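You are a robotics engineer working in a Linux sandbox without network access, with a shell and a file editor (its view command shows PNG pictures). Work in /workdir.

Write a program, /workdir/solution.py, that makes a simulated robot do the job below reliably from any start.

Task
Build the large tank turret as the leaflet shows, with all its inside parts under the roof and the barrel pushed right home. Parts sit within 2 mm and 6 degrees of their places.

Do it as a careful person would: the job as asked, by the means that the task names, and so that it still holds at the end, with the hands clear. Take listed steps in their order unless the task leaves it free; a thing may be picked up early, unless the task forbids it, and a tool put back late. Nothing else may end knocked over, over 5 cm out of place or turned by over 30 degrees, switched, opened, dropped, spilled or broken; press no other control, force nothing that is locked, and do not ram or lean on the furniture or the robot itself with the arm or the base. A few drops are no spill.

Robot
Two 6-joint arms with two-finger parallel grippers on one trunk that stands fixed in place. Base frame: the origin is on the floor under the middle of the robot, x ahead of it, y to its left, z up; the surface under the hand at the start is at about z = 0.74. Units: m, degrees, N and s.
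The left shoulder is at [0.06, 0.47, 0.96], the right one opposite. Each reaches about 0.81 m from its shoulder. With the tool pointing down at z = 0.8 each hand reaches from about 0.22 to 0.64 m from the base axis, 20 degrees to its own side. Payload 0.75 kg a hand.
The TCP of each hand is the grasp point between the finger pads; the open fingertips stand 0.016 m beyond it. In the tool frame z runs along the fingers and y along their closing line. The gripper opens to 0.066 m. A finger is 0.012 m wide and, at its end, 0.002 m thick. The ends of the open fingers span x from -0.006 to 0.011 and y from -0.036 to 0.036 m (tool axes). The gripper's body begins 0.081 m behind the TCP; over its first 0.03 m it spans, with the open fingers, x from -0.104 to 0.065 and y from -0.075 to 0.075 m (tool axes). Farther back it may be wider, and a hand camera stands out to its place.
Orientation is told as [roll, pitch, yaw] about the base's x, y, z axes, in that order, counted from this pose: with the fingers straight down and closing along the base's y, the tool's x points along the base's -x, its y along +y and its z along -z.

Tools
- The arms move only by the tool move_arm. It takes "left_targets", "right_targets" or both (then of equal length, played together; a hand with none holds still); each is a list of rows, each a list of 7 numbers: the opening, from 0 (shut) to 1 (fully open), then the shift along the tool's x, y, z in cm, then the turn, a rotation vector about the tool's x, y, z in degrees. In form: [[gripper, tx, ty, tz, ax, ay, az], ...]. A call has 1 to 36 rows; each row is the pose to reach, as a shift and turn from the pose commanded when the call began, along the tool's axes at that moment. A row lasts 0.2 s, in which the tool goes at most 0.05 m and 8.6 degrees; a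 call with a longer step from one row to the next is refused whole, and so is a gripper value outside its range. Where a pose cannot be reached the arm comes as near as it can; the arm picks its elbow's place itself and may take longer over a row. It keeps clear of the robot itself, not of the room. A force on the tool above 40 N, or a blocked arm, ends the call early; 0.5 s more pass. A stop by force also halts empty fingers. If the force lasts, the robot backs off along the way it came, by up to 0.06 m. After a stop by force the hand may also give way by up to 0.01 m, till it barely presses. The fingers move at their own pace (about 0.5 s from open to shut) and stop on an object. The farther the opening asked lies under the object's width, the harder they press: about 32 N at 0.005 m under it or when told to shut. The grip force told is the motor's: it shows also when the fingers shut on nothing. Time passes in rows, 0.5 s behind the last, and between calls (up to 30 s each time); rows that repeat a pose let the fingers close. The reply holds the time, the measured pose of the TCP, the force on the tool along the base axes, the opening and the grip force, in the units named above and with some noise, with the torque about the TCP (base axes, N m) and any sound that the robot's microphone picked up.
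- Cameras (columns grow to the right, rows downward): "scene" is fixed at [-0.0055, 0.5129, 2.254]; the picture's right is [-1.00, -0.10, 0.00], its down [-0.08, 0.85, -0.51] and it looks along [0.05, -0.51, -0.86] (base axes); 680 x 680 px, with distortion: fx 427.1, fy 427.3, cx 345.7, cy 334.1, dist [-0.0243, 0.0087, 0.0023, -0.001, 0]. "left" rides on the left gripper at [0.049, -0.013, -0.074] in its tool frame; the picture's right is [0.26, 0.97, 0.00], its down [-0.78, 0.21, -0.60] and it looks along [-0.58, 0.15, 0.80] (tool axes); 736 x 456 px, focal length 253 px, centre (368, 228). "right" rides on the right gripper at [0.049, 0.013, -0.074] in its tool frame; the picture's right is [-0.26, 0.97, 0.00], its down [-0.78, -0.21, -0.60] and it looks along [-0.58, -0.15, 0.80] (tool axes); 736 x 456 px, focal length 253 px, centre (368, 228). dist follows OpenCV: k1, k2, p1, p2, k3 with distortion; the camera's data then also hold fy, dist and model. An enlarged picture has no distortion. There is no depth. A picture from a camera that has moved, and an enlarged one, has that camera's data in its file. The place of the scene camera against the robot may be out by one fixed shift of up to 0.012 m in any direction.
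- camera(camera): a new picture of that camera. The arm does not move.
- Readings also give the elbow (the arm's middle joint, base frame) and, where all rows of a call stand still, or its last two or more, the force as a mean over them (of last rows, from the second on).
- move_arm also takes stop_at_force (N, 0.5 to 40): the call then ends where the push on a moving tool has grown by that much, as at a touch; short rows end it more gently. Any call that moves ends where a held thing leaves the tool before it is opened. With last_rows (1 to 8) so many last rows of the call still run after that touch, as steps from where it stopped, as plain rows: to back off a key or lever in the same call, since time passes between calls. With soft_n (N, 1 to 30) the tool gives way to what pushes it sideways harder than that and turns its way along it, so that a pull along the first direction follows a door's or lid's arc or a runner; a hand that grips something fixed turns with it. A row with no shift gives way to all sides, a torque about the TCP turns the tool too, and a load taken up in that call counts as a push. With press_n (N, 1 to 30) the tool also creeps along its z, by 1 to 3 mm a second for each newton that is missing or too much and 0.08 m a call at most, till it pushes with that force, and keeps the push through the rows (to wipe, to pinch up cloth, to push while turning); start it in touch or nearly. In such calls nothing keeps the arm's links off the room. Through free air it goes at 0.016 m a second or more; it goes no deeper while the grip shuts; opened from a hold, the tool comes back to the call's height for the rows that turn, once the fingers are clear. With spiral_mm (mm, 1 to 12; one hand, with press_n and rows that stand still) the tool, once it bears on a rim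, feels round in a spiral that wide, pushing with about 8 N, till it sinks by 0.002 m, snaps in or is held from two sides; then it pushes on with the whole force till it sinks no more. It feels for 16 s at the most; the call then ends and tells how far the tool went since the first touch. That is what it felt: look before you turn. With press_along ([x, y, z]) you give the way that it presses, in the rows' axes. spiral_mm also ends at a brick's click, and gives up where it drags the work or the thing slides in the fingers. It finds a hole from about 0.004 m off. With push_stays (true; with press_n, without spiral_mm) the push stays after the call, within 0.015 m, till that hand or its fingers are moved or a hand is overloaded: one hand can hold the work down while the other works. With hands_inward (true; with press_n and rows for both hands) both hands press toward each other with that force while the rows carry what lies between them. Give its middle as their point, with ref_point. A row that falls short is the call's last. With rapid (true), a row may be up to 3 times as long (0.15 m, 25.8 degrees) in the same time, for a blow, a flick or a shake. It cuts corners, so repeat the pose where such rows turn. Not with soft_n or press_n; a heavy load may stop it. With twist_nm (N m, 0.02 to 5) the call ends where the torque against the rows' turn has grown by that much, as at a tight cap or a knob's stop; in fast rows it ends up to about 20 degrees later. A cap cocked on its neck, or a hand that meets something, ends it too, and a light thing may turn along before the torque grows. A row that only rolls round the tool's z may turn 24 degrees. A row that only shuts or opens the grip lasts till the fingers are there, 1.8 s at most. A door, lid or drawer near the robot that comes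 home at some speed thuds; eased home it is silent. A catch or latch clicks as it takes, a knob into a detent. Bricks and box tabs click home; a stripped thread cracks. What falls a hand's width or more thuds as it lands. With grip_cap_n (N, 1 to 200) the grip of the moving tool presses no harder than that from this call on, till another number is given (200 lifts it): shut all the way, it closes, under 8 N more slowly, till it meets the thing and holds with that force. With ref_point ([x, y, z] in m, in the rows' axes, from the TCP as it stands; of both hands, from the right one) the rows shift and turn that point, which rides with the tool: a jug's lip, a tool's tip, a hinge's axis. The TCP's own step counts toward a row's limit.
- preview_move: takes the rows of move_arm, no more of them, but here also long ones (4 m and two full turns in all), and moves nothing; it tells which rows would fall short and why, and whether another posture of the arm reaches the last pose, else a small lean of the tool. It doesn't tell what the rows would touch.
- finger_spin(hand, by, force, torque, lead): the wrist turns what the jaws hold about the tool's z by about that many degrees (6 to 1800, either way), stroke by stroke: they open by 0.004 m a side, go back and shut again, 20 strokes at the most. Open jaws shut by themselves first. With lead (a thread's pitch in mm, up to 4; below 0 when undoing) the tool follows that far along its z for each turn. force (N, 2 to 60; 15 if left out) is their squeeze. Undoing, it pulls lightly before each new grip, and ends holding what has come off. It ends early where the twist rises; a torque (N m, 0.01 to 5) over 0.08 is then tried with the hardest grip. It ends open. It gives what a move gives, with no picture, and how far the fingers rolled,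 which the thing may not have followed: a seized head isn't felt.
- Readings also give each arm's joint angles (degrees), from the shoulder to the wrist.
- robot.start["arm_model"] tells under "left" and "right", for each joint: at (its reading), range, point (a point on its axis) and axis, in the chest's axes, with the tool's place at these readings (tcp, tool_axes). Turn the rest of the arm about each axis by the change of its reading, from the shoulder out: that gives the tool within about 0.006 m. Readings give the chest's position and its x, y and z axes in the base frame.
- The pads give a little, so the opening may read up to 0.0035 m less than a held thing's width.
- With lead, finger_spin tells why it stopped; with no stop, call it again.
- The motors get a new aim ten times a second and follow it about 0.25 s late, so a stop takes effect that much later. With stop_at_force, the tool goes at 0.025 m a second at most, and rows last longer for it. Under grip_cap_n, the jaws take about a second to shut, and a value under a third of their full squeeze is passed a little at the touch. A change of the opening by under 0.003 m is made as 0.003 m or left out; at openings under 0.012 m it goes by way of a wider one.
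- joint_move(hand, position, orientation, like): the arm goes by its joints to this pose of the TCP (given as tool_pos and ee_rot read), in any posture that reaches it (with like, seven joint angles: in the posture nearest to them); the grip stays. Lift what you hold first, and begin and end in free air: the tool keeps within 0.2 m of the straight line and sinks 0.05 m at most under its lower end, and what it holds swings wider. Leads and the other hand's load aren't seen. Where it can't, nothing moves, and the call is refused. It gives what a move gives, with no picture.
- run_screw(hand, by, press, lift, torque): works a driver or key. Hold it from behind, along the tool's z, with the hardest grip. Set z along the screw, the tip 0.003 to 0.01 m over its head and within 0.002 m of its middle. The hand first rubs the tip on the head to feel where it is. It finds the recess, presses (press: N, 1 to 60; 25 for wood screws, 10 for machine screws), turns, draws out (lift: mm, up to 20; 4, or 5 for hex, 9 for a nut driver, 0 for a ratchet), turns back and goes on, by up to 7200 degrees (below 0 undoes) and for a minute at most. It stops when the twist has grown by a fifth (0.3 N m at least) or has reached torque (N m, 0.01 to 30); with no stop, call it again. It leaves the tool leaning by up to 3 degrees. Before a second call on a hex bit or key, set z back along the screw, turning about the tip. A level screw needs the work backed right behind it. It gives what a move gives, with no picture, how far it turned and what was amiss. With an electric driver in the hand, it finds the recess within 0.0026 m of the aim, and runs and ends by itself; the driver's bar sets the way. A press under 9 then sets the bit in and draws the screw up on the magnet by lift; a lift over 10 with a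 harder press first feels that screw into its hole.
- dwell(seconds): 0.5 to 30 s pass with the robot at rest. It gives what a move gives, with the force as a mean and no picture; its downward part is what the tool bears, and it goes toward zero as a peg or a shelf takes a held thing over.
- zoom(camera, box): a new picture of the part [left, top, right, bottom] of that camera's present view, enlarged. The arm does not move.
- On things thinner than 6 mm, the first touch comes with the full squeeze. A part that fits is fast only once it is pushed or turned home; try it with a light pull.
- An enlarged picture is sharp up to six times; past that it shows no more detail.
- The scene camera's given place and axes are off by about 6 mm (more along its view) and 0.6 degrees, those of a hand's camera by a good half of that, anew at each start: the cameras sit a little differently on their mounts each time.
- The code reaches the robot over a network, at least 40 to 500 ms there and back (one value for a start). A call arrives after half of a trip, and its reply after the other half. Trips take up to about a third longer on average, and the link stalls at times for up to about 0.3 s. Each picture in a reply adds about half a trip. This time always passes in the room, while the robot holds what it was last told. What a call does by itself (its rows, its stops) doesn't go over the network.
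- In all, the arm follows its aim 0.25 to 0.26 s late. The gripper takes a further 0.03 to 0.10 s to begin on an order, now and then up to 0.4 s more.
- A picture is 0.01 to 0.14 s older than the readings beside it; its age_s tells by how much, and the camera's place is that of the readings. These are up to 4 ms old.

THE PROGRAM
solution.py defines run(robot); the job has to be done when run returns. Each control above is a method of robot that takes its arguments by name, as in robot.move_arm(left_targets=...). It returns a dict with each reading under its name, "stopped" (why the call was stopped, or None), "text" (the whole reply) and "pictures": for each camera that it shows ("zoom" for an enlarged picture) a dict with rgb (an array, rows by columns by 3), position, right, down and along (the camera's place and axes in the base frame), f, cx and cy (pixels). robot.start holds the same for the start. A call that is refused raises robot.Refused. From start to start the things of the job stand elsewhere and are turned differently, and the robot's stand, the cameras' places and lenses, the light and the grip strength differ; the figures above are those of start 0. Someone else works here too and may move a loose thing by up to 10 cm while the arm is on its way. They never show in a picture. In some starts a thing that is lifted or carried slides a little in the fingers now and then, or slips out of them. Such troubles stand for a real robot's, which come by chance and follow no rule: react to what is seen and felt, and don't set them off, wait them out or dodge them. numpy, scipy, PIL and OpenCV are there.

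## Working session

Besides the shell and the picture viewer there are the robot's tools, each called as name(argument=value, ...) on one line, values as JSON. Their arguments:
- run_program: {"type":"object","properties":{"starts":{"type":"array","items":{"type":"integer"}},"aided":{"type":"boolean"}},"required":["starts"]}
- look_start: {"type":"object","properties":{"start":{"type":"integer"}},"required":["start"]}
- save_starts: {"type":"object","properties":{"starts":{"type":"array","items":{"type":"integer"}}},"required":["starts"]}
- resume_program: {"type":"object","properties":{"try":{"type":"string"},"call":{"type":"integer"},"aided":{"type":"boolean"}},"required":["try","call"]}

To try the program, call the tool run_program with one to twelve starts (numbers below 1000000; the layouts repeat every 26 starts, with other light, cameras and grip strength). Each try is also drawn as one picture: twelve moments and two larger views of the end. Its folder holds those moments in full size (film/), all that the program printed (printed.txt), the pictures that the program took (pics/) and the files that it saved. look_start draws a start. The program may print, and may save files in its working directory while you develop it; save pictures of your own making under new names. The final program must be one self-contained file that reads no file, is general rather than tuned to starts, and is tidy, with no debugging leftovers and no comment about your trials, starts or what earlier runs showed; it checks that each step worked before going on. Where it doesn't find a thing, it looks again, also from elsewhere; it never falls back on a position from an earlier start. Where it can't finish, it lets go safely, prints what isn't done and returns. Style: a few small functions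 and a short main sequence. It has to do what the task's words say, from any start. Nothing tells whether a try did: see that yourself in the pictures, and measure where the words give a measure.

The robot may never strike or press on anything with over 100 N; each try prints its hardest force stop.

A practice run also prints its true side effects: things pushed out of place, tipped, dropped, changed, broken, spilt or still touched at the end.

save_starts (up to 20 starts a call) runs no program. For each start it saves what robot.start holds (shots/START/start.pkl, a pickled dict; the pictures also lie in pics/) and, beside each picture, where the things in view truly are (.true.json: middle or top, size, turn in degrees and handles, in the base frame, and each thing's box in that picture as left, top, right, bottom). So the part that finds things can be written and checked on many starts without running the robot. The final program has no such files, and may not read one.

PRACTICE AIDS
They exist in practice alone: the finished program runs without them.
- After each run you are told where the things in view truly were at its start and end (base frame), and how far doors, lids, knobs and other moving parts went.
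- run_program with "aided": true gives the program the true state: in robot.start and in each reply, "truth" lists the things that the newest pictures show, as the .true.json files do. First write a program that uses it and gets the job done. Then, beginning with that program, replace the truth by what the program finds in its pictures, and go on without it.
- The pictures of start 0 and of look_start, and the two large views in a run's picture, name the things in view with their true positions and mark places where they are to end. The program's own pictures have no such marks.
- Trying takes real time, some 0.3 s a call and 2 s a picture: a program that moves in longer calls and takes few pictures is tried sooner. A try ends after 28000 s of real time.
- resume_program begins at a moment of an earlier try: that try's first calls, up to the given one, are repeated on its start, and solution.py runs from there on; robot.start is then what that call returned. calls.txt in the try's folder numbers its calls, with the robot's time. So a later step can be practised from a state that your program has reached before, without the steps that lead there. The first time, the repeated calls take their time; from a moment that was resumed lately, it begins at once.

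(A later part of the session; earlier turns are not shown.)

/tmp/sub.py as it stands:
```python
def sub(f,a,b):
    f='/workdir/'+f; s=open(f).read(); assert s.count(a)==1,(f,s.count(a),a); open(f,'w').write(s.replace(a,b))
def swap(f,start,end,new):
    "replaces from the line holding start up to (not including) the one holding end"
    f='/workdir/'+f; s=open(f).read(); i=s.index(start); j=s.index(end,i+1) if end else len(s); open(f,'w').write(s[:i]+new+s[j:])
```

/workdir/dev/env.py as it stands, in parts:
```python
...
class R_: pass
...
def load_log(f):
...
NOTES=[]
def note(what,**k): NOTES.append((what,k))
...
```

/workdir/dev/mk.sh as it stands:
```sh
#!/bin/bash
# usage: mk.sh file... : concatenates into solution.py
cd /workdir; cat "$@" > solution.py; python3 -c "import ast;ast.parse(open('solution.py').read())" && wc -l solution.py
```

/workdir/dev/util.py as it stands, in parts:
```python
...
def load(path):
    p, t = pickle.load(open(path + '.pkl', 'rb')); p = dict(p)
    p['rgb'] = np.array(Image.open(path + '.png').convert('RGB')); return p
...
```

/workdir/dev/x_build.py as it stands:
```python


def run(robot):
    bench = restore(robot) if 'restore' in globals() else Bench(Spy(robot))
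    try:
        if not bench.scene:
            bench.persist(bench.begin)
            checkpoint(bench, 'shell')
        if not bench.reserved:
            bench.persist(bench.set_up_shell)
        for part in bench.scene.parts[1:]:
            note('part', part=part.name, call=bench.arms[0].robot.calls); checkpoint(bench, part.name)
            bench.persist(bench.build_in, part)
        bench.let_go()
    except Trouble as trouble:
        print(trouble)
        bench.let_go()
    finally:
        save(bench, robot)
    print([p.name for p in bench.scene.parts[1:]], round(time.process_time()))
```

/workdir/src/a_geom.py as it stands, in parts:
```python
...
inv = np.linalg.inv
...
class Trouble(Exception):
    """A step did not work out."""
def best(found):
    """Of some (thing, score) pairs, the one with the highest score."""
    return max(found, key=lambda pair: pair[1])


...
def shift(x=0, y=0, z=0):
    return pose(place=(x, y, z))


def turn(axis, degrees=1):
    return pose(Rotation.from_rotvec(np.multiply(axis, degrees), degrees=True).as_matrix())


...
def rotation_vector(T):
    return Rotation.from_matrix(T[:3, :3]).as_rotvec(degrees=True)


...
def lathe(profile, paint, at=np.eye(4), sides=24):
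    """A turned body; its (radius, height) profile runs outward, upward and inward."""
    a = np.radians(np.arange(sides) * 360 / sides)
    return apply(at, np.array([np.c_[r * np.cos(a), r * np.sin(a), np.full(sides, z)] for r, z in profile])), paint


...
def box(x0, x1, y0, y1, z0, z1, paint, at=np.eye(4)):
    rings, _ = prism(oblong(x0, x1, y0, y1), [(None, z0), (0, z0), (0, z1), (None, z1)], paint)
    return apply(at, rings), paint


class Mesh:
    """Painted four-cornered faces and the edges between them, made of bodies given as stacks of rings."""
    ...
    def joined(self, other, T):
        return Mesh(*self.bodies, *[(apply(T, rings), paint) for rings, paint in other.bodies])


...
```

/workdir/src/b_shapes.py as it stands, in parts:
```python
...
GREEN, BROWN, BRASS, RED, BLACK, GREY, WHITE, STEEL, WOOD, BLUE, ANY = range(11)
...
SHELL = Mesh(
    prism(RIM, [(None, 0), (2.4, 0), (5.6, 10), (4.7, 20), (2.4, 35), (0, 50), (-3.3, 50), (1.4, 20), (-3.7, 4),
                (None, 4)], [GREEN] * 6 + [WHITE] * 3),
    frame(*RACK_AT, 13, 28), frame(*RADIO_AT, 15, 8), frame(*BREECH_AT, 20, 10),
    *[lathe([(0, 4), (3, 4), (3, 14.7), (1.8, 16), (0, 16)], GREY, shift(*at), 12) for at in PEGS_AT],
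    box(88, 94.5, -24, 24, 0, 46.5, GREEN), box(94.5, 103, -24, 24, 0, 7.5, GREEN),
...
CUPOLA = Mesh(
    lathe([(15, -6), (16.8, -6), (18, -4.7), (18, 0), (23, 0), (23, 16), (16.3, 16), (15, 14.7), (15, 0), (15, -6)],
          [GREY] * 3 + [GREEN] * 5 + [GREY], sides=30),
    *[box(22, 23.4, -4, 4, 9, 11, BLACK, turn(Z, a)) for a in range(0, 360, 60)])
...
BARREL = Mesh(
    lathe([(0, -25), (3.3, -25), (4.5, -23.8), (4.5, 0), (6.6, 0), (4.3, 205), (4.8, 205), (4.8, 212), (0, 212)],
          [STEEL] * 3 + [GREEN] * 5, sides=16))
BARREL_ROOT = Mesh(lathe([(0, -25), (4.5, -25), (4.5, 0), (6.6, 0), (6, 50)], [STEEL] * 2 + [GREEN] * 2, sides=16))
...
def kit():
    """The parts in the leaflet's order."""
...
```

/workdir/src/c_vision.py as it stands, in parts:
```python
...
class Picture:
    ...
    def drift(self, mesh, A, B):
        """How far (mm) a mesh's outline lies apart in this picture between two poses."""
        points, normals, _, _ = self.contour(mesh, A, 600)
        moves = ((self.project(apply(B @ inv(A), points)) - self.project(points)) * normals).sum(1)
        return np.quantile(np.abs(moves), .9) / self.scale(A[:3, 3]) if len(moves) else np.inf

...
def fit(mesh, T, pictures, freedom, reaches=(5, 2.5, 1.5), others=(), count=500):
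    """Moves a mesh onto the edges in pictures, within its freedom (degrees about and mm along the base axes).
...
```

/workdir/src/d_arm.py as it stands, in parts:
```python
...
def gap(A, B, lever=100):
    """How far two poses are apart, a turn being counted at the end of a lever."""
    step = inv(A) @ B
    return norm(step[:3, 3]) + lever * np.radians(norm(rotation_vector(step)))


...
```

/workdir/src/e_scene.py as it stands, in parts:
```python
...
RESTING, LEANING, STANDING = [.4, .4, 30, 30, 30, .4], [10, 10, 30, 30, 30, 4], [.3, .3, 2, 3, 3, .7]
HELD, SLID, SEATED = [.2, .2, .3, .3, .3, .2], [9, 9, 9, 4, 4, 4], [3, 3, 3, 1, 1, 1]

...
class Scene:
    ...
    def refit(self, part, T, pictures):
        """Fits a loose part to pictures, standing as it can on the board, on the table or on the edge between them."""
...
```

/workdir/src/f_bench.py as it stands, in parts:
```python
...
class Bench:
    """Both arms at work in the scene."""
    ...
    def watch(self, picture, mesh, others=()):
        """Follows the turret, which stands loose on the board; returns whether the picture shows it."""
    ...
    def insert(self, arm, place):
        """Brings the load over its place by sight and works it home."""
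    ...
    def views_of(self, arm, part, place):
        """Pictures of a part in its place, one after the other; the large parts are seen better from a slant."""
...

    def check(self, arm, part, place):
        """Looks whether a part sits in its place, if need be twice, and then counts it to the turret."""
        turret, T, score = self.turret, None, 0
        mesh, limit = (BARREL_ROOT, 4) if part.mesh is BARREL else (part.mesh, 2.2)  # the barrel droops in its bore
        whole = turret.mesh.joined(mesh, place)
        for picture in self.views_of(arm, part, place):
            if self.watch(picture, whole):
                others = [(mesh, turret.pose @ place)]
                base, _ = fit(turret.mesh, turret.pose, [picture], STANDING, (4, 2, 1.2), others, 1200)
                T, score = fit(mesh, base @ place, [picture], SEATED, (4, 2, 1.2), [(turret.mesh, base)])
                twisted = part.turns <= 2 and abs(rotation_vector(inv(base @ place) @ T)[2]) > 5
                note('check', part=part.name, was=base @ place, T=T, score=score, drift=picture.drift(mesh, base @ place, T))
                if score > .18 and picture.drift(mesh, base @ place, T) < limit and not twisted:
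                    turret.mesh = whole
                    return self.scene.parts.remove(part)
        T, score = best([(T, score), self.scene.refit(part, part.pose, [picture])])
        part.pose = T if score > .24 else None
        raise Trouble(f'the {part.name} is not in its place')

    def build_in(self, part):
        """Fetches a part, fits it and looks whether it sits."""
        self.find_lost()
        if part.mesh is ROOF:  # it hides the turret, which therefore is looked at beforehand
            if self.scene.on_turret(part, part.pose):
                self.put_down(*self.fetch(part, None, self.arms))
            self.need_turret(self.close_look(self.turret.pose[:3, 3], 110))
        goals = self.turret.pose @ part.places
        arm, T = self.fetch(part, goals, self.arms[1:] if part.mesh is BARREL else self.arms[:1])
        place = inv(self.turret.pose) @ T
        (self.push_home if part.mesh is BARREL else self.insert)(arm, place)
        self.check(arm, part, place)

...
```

View /workdir/pics/sheet.png

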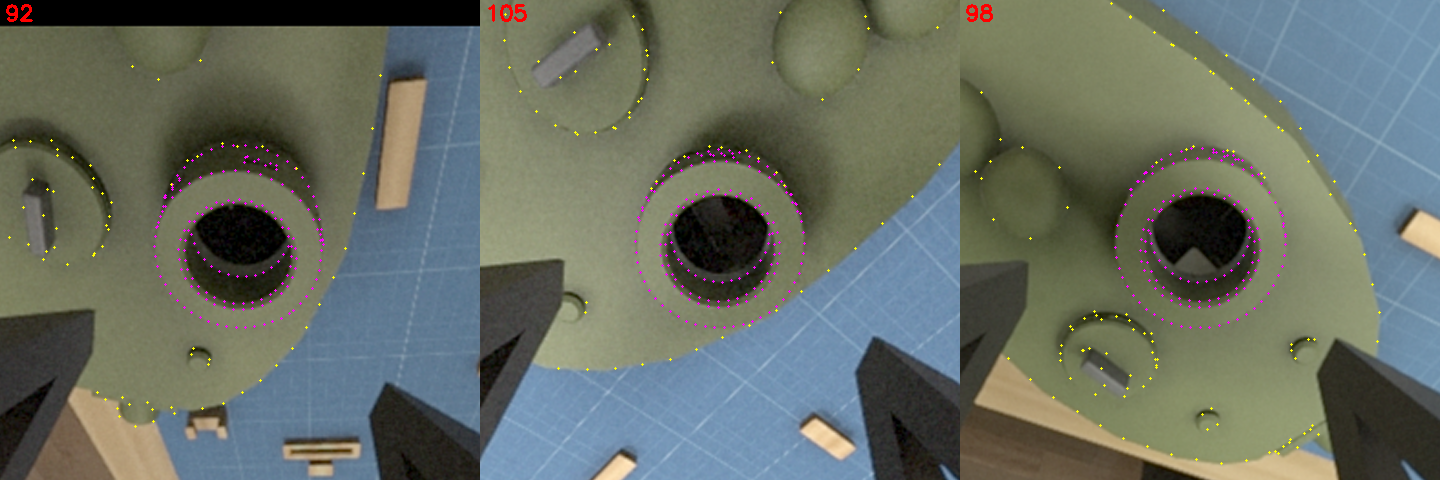

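```bash
cd /workdir/dev; cat > t_low.py <<'EOF'
from env import *
R={}
for f in sys.argv[1:]:
    L=pickle.load(open(f+'/log.pkl','rb')); part='shell'
    for w,k in L['log']:
        if w=='part': part=k['part']
        if w in('check','pick','sight'): R.setdefault((w,k['part']),[]).append((k['score'],k.get('drift',0)))
        if w=='watch': R.setdefault((w,part),[]).append((k['score'],0))
for key,v in sorted(R.items()):
    v=np.array(v); print(*key,len(v),np.sort(v[:,0])[:5].round(2),'med',np.median(v[:,0]).round(2),np.sort(v[:,1])[-3:].round(1) if key[0]=='check' else '')
EOF
python3 t_low.py ../runs/03[5678]_*; cat t_check.py
```

```text
check barrel 45 [0.42 0.42 0.42 0.44 0.45] med 0.63 [2.7 2.7 2.8]
check breech 47 [0.5  0.51 0.51 0.52 0.52] med 0.55 [1.3 1.4 1.7]
check cupola 46 [0.19 0.23 0.26 0.26 0.27] med 0.34 [1.4 1.4 2. ]
check mantlet 46 [0.52 0.57 0.58 0.59 0.61] med 0.68 [1.3 1.4 1.5]
check rack 48 [0.28 0.28 0.29 0.3  0.3 ] med 0.35 [1.3 1.4 1.6]
check radio 47 [0.6  0.61 0.61 0.63 0.64] med 0.71 [0.7 0.7 0.8]
check roof 46 [0.39 0.4  0.4  0.41 0.41] med 0.46 [0.8 0.9 1. ]
check seat 94 [0.41 0.44 0.45 0.46 0.46] med 0.61 [0.9 0.9 0.9]
check small hatch 46 [0.38 0.39 0.4  0.42 0.42] med 0.49 [1.1 1.1 1.2]
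check wide hatch 46 [0.37 0.37 0.37 0.38 0.38] med 0.45 [1.3 1.3 1.3]
pick barrel 52 [0.64 0.73 0.77 0.78 0.79] med 0.89 
pick breech 69 [0.07 0.1  0.42 0.45 0.61] med 0.76 
pick cupola 94 [0.03 0.03 0.4  0.41 0.46] med 0.61 
pick mantlet 90 [0.29 0.3  0.34 0.42 0.43] med 0.77 
pick rack 87 [0.13 0.22 0.3  0.32 0.39] med 0.51 
pick radio 66 [0.06 0.06 0.06 0.07 0.57] med 0.78 
pick roof 49 [0.43 0.45 0.47 0.47 0.49] med 0.53 
pick seat 142 [0.45 0.45 0.46 0.48 0.49] med 0.61 
pick shell 51 [0.47 0.49 0.5  0.51 0.51] med 0.58 
pick small hatch 95 [0.03 0.52 0.56 0.6  0.6 ] med 0.76 
pick wide hatch 92 [0.65 0.65 0.66 0.67 0.68] med 0.76 
sight barrel 159 [0.35 0.37 0.38 0.38 0.39] med 0.54 
sight breech 181 [0.41 0.45 0.47 0.48 0.48] med 0.63 
sight cupola 230 [0.22 0.25 0.28 0.28 0.29] med 0.48 
sight mantlet 221 [0.21 0.27 0.29 0.29 0.3 ] med 0.66 
sight rack 214 [0.2  0.26 0.29 0.29 0.29] med 0.42 
sight radio 180 [0.22 0.26 0.3  0.33 0.33] med 0.7 
sight roof 143 [0.37 0.41 0.41 0.44 0.45] med 0.57 
sight seat 378 [0.18 0.2  0.28 0.29 0.29] med 0.49 
sight shell 99 [0.22 0.23 0.27 0.28 0.28] med 0.44 
sight small hatch 230 [0.28 0.3  0.31 0.32 0.33] med 0.58 
sight wide hatch 230 [0.33 0.36 0.36 0.36 0.37] med 0.64 
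watch barrel 245 [0.34 0.34 0.34 0.34 0.35] med 0.43 
watch breech 141 [0.41 0.43 0.46 0.46 0.46] med 0.54 
watch cupola 138 [0.37 0.4  0.41 0.41 0.42] med 0.54 
watch mantlet 139 [0.36 0.37 0.4  0.41 0.41] med 0.53 
watch rack 144 [0.35 0.42 0.43 0.43 0.44] med 0.5 
watch radio 151 [0.34 0.36 0.38 0.39 0.39] med 0.53 
watch roof 93 [0.31 0.32 0.32 0.32 0.33] med 0.47 
watch seat 282 [0.36 0.37 0.38 0.38 0.38] med 0.49 
watch small hatch 140 [0.45 0.46 0.47 0.47 0.47] med 0.56 
watch wide hatch 138 [0.37 0.38 0.38 0.4  0.4 ] med 0.51 
"redo the checks of the large parts"
from env import *
K={p.name:p for p in kit()}
STUB = Mesh(lathe([(0, -25), (4.5, -25), (4.5, 0), (6.6, 0), (6, 50)], [STEEL] * 2 + [GREEN] * 2, sides=16))
for f in sys.argv[1:]:
    arms,pics,notes,B=load_log(f); turret=SHELL; out=f[-11:]; part=None; state=0
    for j,(w,k,i) in enumerate(notes):
        if w=='part':
            if part: turret=turret.joined(part.mesh,place)
            part=K[k['part']]; state=0; place=part.places[0]
        if w in('insert','shove'): state=1
        if w=='sight': state=0
        if w=='trouble' and part.name=='roof' and state: break
        if w=='watch': last=k['T']; start=k['was']
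        if w=='check': place=inv(last)@k['was']
        if w=='watch' and state and part.mesh.radius>LARGE:
            p=pics[i]; mesh=STUB if part.mesh is BARREL else part.mesh; out+=f' | {part.name[0]}'
            for dz in (0,-4):
                pl=shift(z=dz)@part.places[0]
                J,js=fit(turret.joined(mesh,pl),start,[p],STANDING,(5,2.5,1.2),(),1200)
                W,ws=fit(turret,J,[p],STANDING,(4,2,1.2),[(mesh,J@part.places[0])],1200); goal=W@pl
                T,s=fit(mesh,goal,[p],SEATED,(4,2,1.2),[(turret,W)])
                out+=f" j{js:.2f} w{ws:.2f} s{s:.2f} d{p.drift(mesh,goal,T,999):.1f} t{np.degrees(np.arccos(T[2,2])):.1f}" if dz==0 else f" (d{p.drift(mesh,goal,T,999):.1f})"
    print(out)
```

```bash
cd /workdir/dev; cat > t_cupcheck.py <<'EOF'
from env import *
K=kit(); cup=[p for p in K if p.name=='cupola'][0]
T0=SHELL
for p in K[1:9]: T0=T0.joined(p.mesh,p.places[0])
prof=[(15, -6), (16.8, -6), (18, -4.7), (18, 0), (23, 0), (23, 16), (16.3, 16), (15, 14.7), (15, 0), (15, -6)]
slots=[box(22, 23.4, -4, 4, 9, 11, BLACK, turn(Z, a)) for a in range(0, 360, 60)]
V={'old':CUPOLA,'any':Mesh(lathe(prof,[GREY]*3+[GREEN]*4+[ANY,GREY],sides=30),*slots),
   'any2':Mesh(lathe(prof[:8]+prof[9:],[GREY]*3+[GREEN]*4+[ANY],sides=30),*slots),
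   'one':Mesh(lathe(prof[:8]+prof[9:],[GREY]*3+[GREEN]*5,sides=30),*slots)}
R={}
for f in sys.argv[1:]:
    arms,pics,notes,B=load_log(f)
    for w,k,i in notes:
        if k.get('part')!='cupola': continue
        for n,m in V.items():
            if w=='check':
                base=k['was']@inv(min(cup.places,key=lambda P:gap(last@P,k['was'])))
                for d in (0,1):
                    P=shift(4*d,3*d,6*d)@k['was']
                    T,s=fit(m,P,[pics[i]],SEATED,(4,2,1.2),[(T0,base)]); R.setdefault((w+str(d),n),[]).append(s if not d else pics[i].drift(m,P,T))
            if w in('pick','sight') and k['score']>.1: R.setdefault((w,n),[]).append(fit(m,k['T'],[pics[i]],HELD,(2.5,1.5))[1])
        continue
    
EOF
sed -i "s/        if k.get('part')!='cupola': continue/        if w=='watch': last=k['T']\n        if k.get('part')!='cupola': continue/" t_cupcheck.py; echo 'for k,v in sorted(R.items()): print(k,np.sort(v)[:6].round(2),np.median(v).round(2))' >> t_cupcheck.py; time python3 t_cupcheck.py ../runs/038_* ../runs/037_start5[5-8]
```

```text
('check0', 'any') [0.35 0.38 0.41 0.44 0.45 0.46] 0.48
('check0', 'any2') [0.35 0.36 0.39 0.4  0.41 0.42] 0.44
('check0', 'old') [0.19 0.23 0.27 0.28 0.31 0.31] 0.34
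('check0', 'one') [0.18 0.2  0.25 0.26 0.28 0.28] 0.31
('check1', 'any') [0.19 0.87 1.02 1.15 1.4  1.52] 1.72
('check1', 'any2') [1.04 1.09 1.14 1.19 1.21 1.24] 1.75
('check1', 'old') [0.54 0.62 0.95 0.98 0.99 1.22] 1.61
('check1', 'one') [0.51 0.54 0.6  0.73 0.82 0.85] 1.55
('pick', 'any') [0.5  0.57 0.58 0.62 0.64 0.64] 0.69
('pick', 'any2') [0.59 0.63 0.64 0.64 0.64 0.67] 0.7
('pick', 'old') [0.41 0.47 0.48 0.52 0.54 0.55] 0.62
('pick', 'one') [0.44 0.48 0.5  0.52 0.53 0.54] 0.58
('sight', 'any') [0.44 0.46 0.47 0.48 0.49 0.5 ] 0.6
('sight', 'any2') [0.46 0.48 0.49 0.49 0.5  0.51] 0.65
('sight', 'old') [0.36 0.36 0.36 0.37 0.39 0.4 ] 0.52
('sight', 'one') [0.36 0.37 0.38 0.39 0.39 0.39] 0.53
real	0m20.411s
user	0m24.499s
sys	0m0.593s
```

```bash
cd /workdir; python3 - <<'EOF'
import sys; sys.path.insert(0,'/tmp')
from sub import sub
sub('src/b_shapes.py',"""(16.3, 16), (15, 14.7), (15, 0), (15, -6)],
          [GREY] * 3 + [GREEN] * 5 + [GREY], sides=30),""","""(16.3, 16), (15, 14.7), (15, -6)],
          [GREY] * 3 + [GREEN] * 4 + [ANY], sides=30),""")
EOF
cd dev; cat > t_power.py <<'EOF'
"how the check answers a part that is supposed elsewhere"
from env import *
K=kit(); R={}; rng=np.random.default_rng(0)
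for f in sys.argv[1:]:
    arms,pics,notes,B=load_log(f); turret=SHELL; j=0
    for w,k,i in notes:
        if w=='part':
            if j: turret=turret.joined(K[j].mesh,place)
            j+=1; part=K[j]
        if w=='watch': last=k['T']
        if w=='check':
            place=min(part.places,key=lambda P:gap(last@P,k['was'])) if part.name!='seat' else inv(last)@k['was']
            base=k['was']@inv(place); m=BARREL_ROOT if part.mesh is BARREL else part.mesh
            for name,d,dz in (('in',0,0),('rim',2,min(part.sink,8)),('off',5,min(part.sink,8))):
                a=rng.uniform(0,7); P=k['was']@shift(d*np.cos(a),d*np.sin(a),-dz); out=[]
                for free in (SEATED,[6,6,6,3,3,3]):
                    T,s=fit(m,P,[pics[i]],free,(4,2,1.2) if free is SEATED else (6,4,2,1.2),[(turret,base)]); out+=[s,pics[i].drift(m,P,T),(inv(P)@T)[2,3]]
                R.setdefault((j,part.name,name),[]).append(out)
pickle.dump(R,open('/tmp/power.pkl','wb'))
for key,v in sorted(R.items()):
    v=np.array(v); lim=4 if key[1]=='barrel' else 2.2
    print(*key[1:],'pass',((v[:,0]>.18)&(v[:,1]<lim)).sum(),'/',len(v),'score',np.quantile(v[:,0],[0,.5,1]).round(2),'drift',np.quantile(v[:,1],[0,.5,1]).round(1),'| free: score',np.quantile(v[:,3],[0,.5,1]).round(2),'drift',np.quantile(v[:,4],[0,.5,1]).round(1),'dz',np.quantile(v[:,5],[0,.5,1]).round(1))
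EOF
time python3 t_power.py ../runs/038_* ../runs/037_start5[5-8]
```

```text
rack in pass 16 / 16 score [0.28 0.35 0.59] drift [0.2 0.7 1.4] | free: score [0.27 0.34 0.59] drift [0.5 0.9 2.1] dz [-1.5 -0.   2. ]
rack off pass 4 / 16 score [0.14 0.21 0.35] drift [1.5 2.9 4.4] | free: score [0.18 0.3  0.37] drift [3.7 5.1 7.5] dz [-2.4  4.2  6.5]
rack rim pass 3 / 16 score [0.21 0.28 0.39] drift [1.5 2.6 4.2] | free: score [0.27 0.33 0.6 ] drift [1.8 3.5 5.8] dz [2.7 4.9 6.8]
radio in pass 16 / 16 score [0.61 0.72 0.83] drift [0.1 0.4 0.8] | free: score [0.66 0.74 0.83] drift [0.2 0.5 2.3] dz [0.4 1.5 3. ]
radio off pass 5 / 16 score [0.17 0.34 0.64] drift [0.8 2.6 4.7] | free: score [0.26 0.68 0.78] drift [3.2 5.5 6.5] dz [-2.1  5.4  7.1]
radio rim pass 7 / 16 score [0.23 0.56 0.69] drift [0.8 2.3 3.8] | free: score [0.62 0.7  0.82] drift [1.6 3.4 5.3] dz [3.9 5.6 7.2]
seat in pass 16 / 16 score [0.41 0.58 0.9 ] drift [0.1 0.4 0.9] | free: score [0.38 0.58 0.91] drift [0.1 0.5 1. ] dz [-1.6 -0.8  0.5]
seat off pass 1 / 16 score [0.04 0.08 0.53] drift [0.2 0.8 4.9] | free: score [0.39 0.54 0.86] drift [2.8 7.6 9.8] dz [2.9 4.6 6.8]
seat rim pass 8 / 16 score [0.15 0.39 0.65] drift [1.2 2.1 4.4] | free: score [0.39 0.55 0.86] drift [2.  3.3 5.9] dz [3.  4.1 6.5]
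seat in pass 16 / 16 score [0.52 0.62 0.84] drift [0.2 0.5 0.8] | free: score [0.51 0.65 0.85] drift [0.3 0.6 1.8] dz [-1.6 -0.9 -0.3]
seat off pass 1 / 16 score [0.04 0.08 0.4 ] drift [0.2 0.6 4.5] | free: score [0.53 0.62 0.78] drift [3.6 6.4 9.1] dz [2.6 3.8 5.5]
seat rim pass 5 / 16 score [0.2  0.45 0.54] drift [0.4 3.  4.3] | free: score [0.52 0.62 0.79] drift [0.9 3.4 5.7] dz [2.6 3.8 4.7]
breech in pass 16 / 16 score [0.5  0.55 0.61] drift [0.6 0.9 1.3] | free: score [0.51 0.54 0.62] drift [0.6 1.  1.7] dz [-0.9  0.1  1.2]
breech off pass 2 / 16 score [0.21 0.43 0.57] drift [1.8 3.3 4.4] | free: score [0.37 0.52 0.68] drift [2.  4.5 8. ] dz [-5.2  2.8  6.6]
breech rim pass 7 / 16 score [0.34 0.5  0.56] drift [0.9 2.7 4.4] | free: score [0.51 0.56 0.63] drift [1.6 3.8 4.9] dz [2.9 6.1 6.8]
mantlet in pass 16 / 16 score [0.52 0.67 0.81] drift [0.6 1.  1.3] | free: score [0.54 0.68 0.83] drift [0.6 0.8 1. ] dz [-1.9 -0.7  0.8]
mantlet off pass 5 / 16 score [0.12 0.43 0.66] drift [0.7 2.6 4. ] | free: score [0.32 0.6  0.81] drift [ 2.1  3.8 11.4] dz [-2.1  1.8  4.5]
mantlet rim pass 9 / 16 score [0.23 0.48 0.78] drift [0.7 2.  3.7] | free: score [0.35 0.48 0.78] drift [ 1.   4.7 11. ] dz [-1.7  1.   4.6]
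roof in pass 16 / 16 score [0.39 0.46 0.5 ] drift [0.3 0.6 0.8] | free: score [0.39 0.46 0.5 ] drift [0.3 0.6 0.8] dz [0.2 0.5 0.9]
roof off pass 2 / 16 score [0.06 0.22 0.42] drift [1.7 2.4 4.6] | free: score [0.2  0.45 0.5 ] drift [2.1 5.3 9.6] dz [1.2 6.2 6.6]
roof rim pass 0 / 16 score [0.11 0.24 0.34] drift [2.2 3.2 4.6] | free: score [0.39 0.46 0.5 ] drift [3.9 5.9 7.6] dz [5.3 6.3 6.6]
small hatch in pass 16 / 16 score [0.39 0.48 0.63] drift [0.2 0.8 1.1] | free: score [0.42 0.51 0.65] drift [0.4 0.9 1.3] dz [-2.1 -0.4  0.7]
small hatch off pass 5 / 16 score [0.05 0.19 0.74] drift [0.1 1.4 3.5] | free: score [0.37 0.48 0.77] drift [1.5 5.6 7.5] dz [-0.9  0.9  1.9]
small hatch rim pass 12 / 16 score [0.31 0.42 0.7 ] drift [0.5 1.5 2.7] | free: score [0.39 0.5  0.73] drift [0.8 2.6 5.5] dz [0.  0.8 1.8]
cupola in pass 16 / 16 score [0.35 0.44 0.5 ] drift [0.2 0.7 1.4] | free: score [0.37 0.44 0.5 ] drift [0.3 0.7 1.4] dz [-1.3  0.1  1.4]
cupola off pass 2 / 16 score [0.11 0.19 0.41] drift [0.3 2.1 3.7] | free: score [0.16 0.33 0.48] drift [1.  5.  5.9] dz [-4.2  1.   4.6]
cupola rim pass 6 / 16 score [0.15 0.34 0.41] drift [0.7 2.6 4.2] | free: score [0.19 0.43 0.49] drift [1.5 3.4 4.2] dz [-5.8  4.4  5.5]
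wide hatch in pass 16 / 16 score [0.37 0.45 0.54] drift [0.3 0.6 1.1] | free: score [0.35 0.46 0.54] drift [0.3 0.8 1.3] dz [-0.1  0.7  1.7]
wide hatch off pass 6 / 16 score [0.12 0.15 0.44] drift [0.2 0.7 1.7] | free: score [0.22 0.42 0.54] drift [2.1 4.7 6.9] dz [-0.5  0.7  2.3]
wide hatch rim pass 15 / 16 score [0.17 0.27 0.43] drift [0.2 0.6 2.1] | free: score [0.31 0.45 0.56] drift [0.9 3.8 5.7] dz [0.1 1.5 2.3]
barrel in pass 16 / 16 score [0.42 0.64 0.82] drift [1.2 1.9 2.8] | free: score [0.42 0.64 0.82] drift [1.2 1.9 2.7] dz [-0.8 -0.4  0.3]
barrel off pass 16 / 16 score [0.19 0.49 0.82] drift [1.3 2.7 3.8] | free: score [0.29 0.62 0.83] drift [1.8 3.7 7.1] dz [-0.7 -0.1  0.4]
barrel rim pass 16 / 16 score [0.22 0.64 0.81] drift [0.7 1.8 3.8] | free: score [0.42 0.65 0.83] drift [0.9 2.  3.9] dz [-0.5 -0.2  0.2]
real	0m36.027s
user	0m59.249s
sys	0m0.441s
```

```bash
cd /workdir/dev; cat > t_power.py <<'EOF'
"how the check answers a part that is supposed elsewhere"
from env import *
K=kit(); R={}; rng=np.random.default_rng(0)
for f in sys.argv[1:]:
    arms,pics,notes,B=load_log(f); turret=SHELL; j=0
    for w,k,i in notes:
        if w=='part':
            if j: turret=turret.joined(K[j].mesh,place)
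            j+=1; part=K[j]
        if w=='watch': last=k['T']
        if w=='check':
            place=min(part.places,key=lambda P:gap(last@P,k['was'])) if part.name!='seat' else inv(last)@k['was']
            base=k['was']@inv(place); m=BARREL_ROOT if part.mesh is BARREL else part.mesh
            for name,d,dz in (('in',0,0),('rim',2,min(part.sink,8)),('off',5,min(part.sink,8))):
                a=rng.uniform(0,7); P=k['was']@shift(d*np.cos(a),d*np.sin(a),-dz); out=[]
                for free,up in ((SEATED,0),([4,4,4,3,3,1],6)):
                    T,s=fit(m,P@shift(z=up),[pics[i]],free,(4,2,1.2) if free is SEATED else (6,4,2,1.2),[(turret,base)]); out+=[s,pics[i].drift(m,P,T),(inv(P)@T)[2,3]]
                R.setdefault((j,part.name,name),[]).append(out)
pickle.dump(R,open('/tmp/power.pkl','wb'))
EOF
time python3 t_power.py ../runs/038_* ../runs/037_* ../runs/035_*; cat > /tmp/p2.py <<'EOF'
import pickle,numpy as np
R=pickle.load(open('/tmp/power.pkl','rb'))
for key,v in sorted(R.items()):
    v=np.array(v); lim=4 if key[1]=='barrel' else 2.2
    ok=(v[:,0]>.22)&(v[:,1]<lim); r=v[:,3]/v[:,0]
    print(*key[1:],ok.sum(),'/',len(v),'then',[int((ok&~((r>q)&(v[:,5]>3.5))).sum()) for q in (1,1.05,1.1,1.2)],'ratio',np.quantile(r,[0,.5,1]).round(2),'dz',np.quantile(v[:,5],[0,.5,1]).round(1))
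EOF
python3 /tmp/p2.py
```

```text
rack in 36 / 36 then [35, 35, 36, 36] ratio [0.71 0.85 1.08] dz [1.7 4.5 6.2]
rack off 4 / 36 then [0, 0, 0, 0] ratio [0.95 1.57 3.89] dz [5.2 6.2 7.4]
rack rim 10 / 36 then [1, 4, 5, 5] ratio [0.98 1.2  2.79] dz [5.  6.  6.8]
radio in 36 / 36 then [17, 32, 36, 36] ratio [0.89 1.   1.08] dz [4.7 5.6 6.1]
radio off 4 / 36 then [0, 0, 0, 0] ratio [1.15 1.86 5.28] dz [6.2 6.5 7.4]
radio rim 14 / 36 then [0, 0, 0, 3] ratio [1.17 1.25 3.02] dz [6.2 6.5 7.4]
seat in 36 / 36 then [36, 36, 36, 36] ratio [0.49 0.75 0.86] dz [4.6 5.4 5.8]
seat off 2 / 36 then [0, 0, 0, 0] ratio [ 1.3   7.   16.08] dz [5.6 6.2 6.9]
seat rim 14 / 36 then [0, 0, 0, 0] ratio [1.3  1.46 3.58] dz [5.8 6.2 6.8]
seat in 36 / 36 then [36, 36, 36, 36] ratio [0.55 0.68 0.8 ] dz [4.9 5.5 5.9]
seat off 1 / 36 then [0, 0, 0, 0] ratio [ 1.38  7.03 15.2 ] dz [5.8 6.1 6.4]
seat rim 11 / 36 then [0, 0, 0, 3] ratio [1.17 1.45 2.26] dz [5.8 6.1 6.3]
breech in 36 / 36 then [36, 36, 36, 36] ratio [0.71 0.86 0.96] dz [2.6 4.6 6.1]
breech off 5 / 36 then [0, 0, 0, 0] ratio [0.93 1.56 2.55] dz [5.2 6.2 6.8]
breech rim 17 / 36 then [2, 8, 10, 16] ratio [0.95 1.08 1.59] dz [5.2 6.4 6.8]
mantlet in 36 / 36 then [36, 36, 36, 36] ratio [0.77 0.83 0.9 ] dz [6.2 6.9 7.4]
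mantlet off 12 / 36 then [0, 0, 1, 2] ratio [0.98 1.64 7.78] dz [4.9 6.  7.9]
mantlet rim 16 / 36 then [2, 2, 8, 10] ratio [0.73 1.13 2.56] dz [4.3 6.1 6.4]
roof in 36 / 36 then [36, 36, 36, 36] ratio [0.95 0.97 0.99] dz [1.3 1.7 2.2]
roof off 6 / 36 then [0, 0, 0, 4] ratio [1.16 2.1  6.04] dz [6.1 6.4 6.8]
roof rim 0 / 36 then [0, 0, 0, 0] ratio [1.17 2.02 3.13] dz [6.1 6.4 6.8]
small hatch in 36 / 36 then [34, 36, 36, 36] ratio [0.81 0.92 1.02] dz [5.7 5.9 6.2]
small hatch off 10 / 36 then [1, 1, 1, 2] ratio [ 0.82  2.15 12.14] dz [5.7 6.  6.2]
small hatch rim 28 / 36 then [7, 10, 16, 23] ratio [0.79 1.1  1.42] dz [5.7 6.  6.1]
cupola in 36 / 36 then [36, 36, 36, 36] ratio [0.48 0.74 0.88] dz [3.5 4.2 5.9]
cupola off 2 / 36 then [0, 0, 0, 0] ratio [1.04 2.37 4.49] dz [5.2 6.2 6.7]
cupola rim 14 / 36 then [1, 1, 1, 3] ratio [0.99 1.28 3.6 ] dz [5.5 6.1 6.6]
wide hatch in 36 / 36 then [27, 33, 35, 36] ratio [0.78 0.91 1.13] dz [5.4 5.7 6.2]
wide hatch off 9 / 36 then [0, 0, 1, 2] ratio [1.07 2.39 4.92] dz [5.9 6.3 6.5]
wide hatch rim 28 / 36 then [2, 3, 5, 10] ratio [0.91 1.7  3.97] dz [5.8 6.2 6.3]
barrel in 36 / 36 then [36, 36, 36, 36] ratio [0.81 0.94 0.99] dz [2.4 4.8 6. ]
barrel off 30 / 36 then [9, 17, 21, 23] ratio [0.71 1.04 3.56] dz [4.9 6.  7.3]
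barrel rim 34 / 36 then [23, 33, 33, 33] ratio [0.94 0.99 3.68] dz [4.6 5.6 6.3]
real	1m19.080s
user	2m9.600s
sys	0m1.019s
```

```bash
cd /workdir; python3 - <<'EOF'
import sys; sys.path.insert(0,'/tmp')
from sub import sub, swap
f='src/f_bench.py'
swap(f,"    def check(self, arm, part, place):","    def build_in(",'''    def seating(self, mesh, place, picture):
        """The pose and score of a mesh that should be in its place in the turret, and whether it sits there."""
        turret = self.turret
        base, _ = fit(turret.mesh, turret.pose, [picture], STANDING, (4, 2, 1.2), [(mesh, turret.pose @ place)], 1200)
        home, others = base @ place, [(turret.mesh, base)]
        T, score = fit(mesh, home, [picture], SEATED, (4, 2, 1.2), others)
        proud, better = fit(mesh, home @ shift(z=6), [picture], PROUD, (6, 4, 2, 1.2), others)
        if better > 1.15 * score:
            T, score = proud, better
        off, limit = inv(home) @ T, 4 if mesh is BARREL_ROOT else 2.2  # the barrel droops in its bore
        note('check', part=[p.name for p in self.scene.parts[1:]][0], was=home, T=T, score=score, drift=picture.drift(mesh, home, T))
        near = off[2, 3] < 3.5 and abs(rotation_vector(off)[2]) < 5 and picture.drift(mesh, home, T) < limit
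        return T, score, score > .2 and near

    def check(self, arm, part, place):
        """Looks whether a part sits in its place, if need be twice, and then counts it to the turret."""
        mesh, T, score = BARREL_ROOT if part.mesh is BARREL else part.mesh, None, 0
        whole = self.turret.mesh.joined(mesh, place)
        for picture in self.views_of(arm, part, place):
            if self.watch(picture, whole):
                T, score, sits = self.seating(mesh, place, picture)
                if sits:
                    self.turret.mesh = whole
                    return self.scene.parts.remove(part)
        T, score = best([(T, score), self.scene.refit(part, part.pose, [picture])])
        part.pose = T if score > .24 else None
        raise Trouble(f'the {part.name} is not in its place')

''')
sub('src/e_scene.py',"HELD, SLID, SEATED = [.2, .2, .3, .3, .3, .2], [9, 9, 9, 4, 4, 4], [3, 3, 3, 1, 1, 1]","HELD, SLID, SEATED, PROUD = [.2, .2, .3, .3, .3, .2], [9, 9, 9, 4, 4, 4], [3, 3, 3, 1, 1, 1], [4, 4, 4, 3, 3, 1]")
EOF
cd dev; cat > t_seat.py <<'EOF'
from env import *
K=kit(); R={}
for f in sys.argv[1:]:
    arms,pics,notes,B=load_log(f); turret=SHELL; j=0; b=Bench.__new__(Bench); b.turret=K[0]; b.scene=R_(); b.scene.parts=K
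    for w,k,i in notes:
        if w=='part':
            if j: turret=turret.joined(K[j].mesh,place)
            j+=1; part=K[j]
        if w=='watch': last=k['T']
        if w=='check':
            place=min(part.places,key=lambda P:gap(last@P,k['was'])) if part.name!='seat' else inv(last)@k['was']
            K[0].mesh,K[0].pose=turret,last
            T,s,ok=b.seating(BARREL_ROOT if part.mesh is BARREL else part.mesh,place,pics[i]); off=inv(NOTES[-1][1]['was'])@T
            R.setdefault(part.name,[]).append((ok,s,off[2,3],abs(rotation_vector(off)[2])))
for n,v in R.items(): v=np.array(v); print(n,v[:,0].sum(),len(v),v[:,1].min().round(2),v[:,2:].max(0).round(1))
EOF
python3 t_seat.py ../runs/038_* ../runs/037_*
```

```text
rack 24.0 24 0.28 [0.4 0.8]
radio 24.0 24 0.61 [0.8 0.5]
seat 48.0 48 0.41 [0.4 0.2]
breech 24.0 24 0.51 [0.7 1. ]
mantlet 24.0 24 0.52 [0.5 0.8]
roof 24.0 24 0.39 [0.8 0.8]
small hatch 24.0 24 0.38 [0.2 1.3]
cupola 24.0 24 0.35 [0.7 1.4]
wide hatch 24.0 24 0.37 [0.4 0.1]
barrel 24.0 24 0.41 [0.  1.3]
```

```bash
cd /workdir; dev/mk.sh src/*.py dev/logger.py dev/x_build.py
```

```text
1611 solution.py
```

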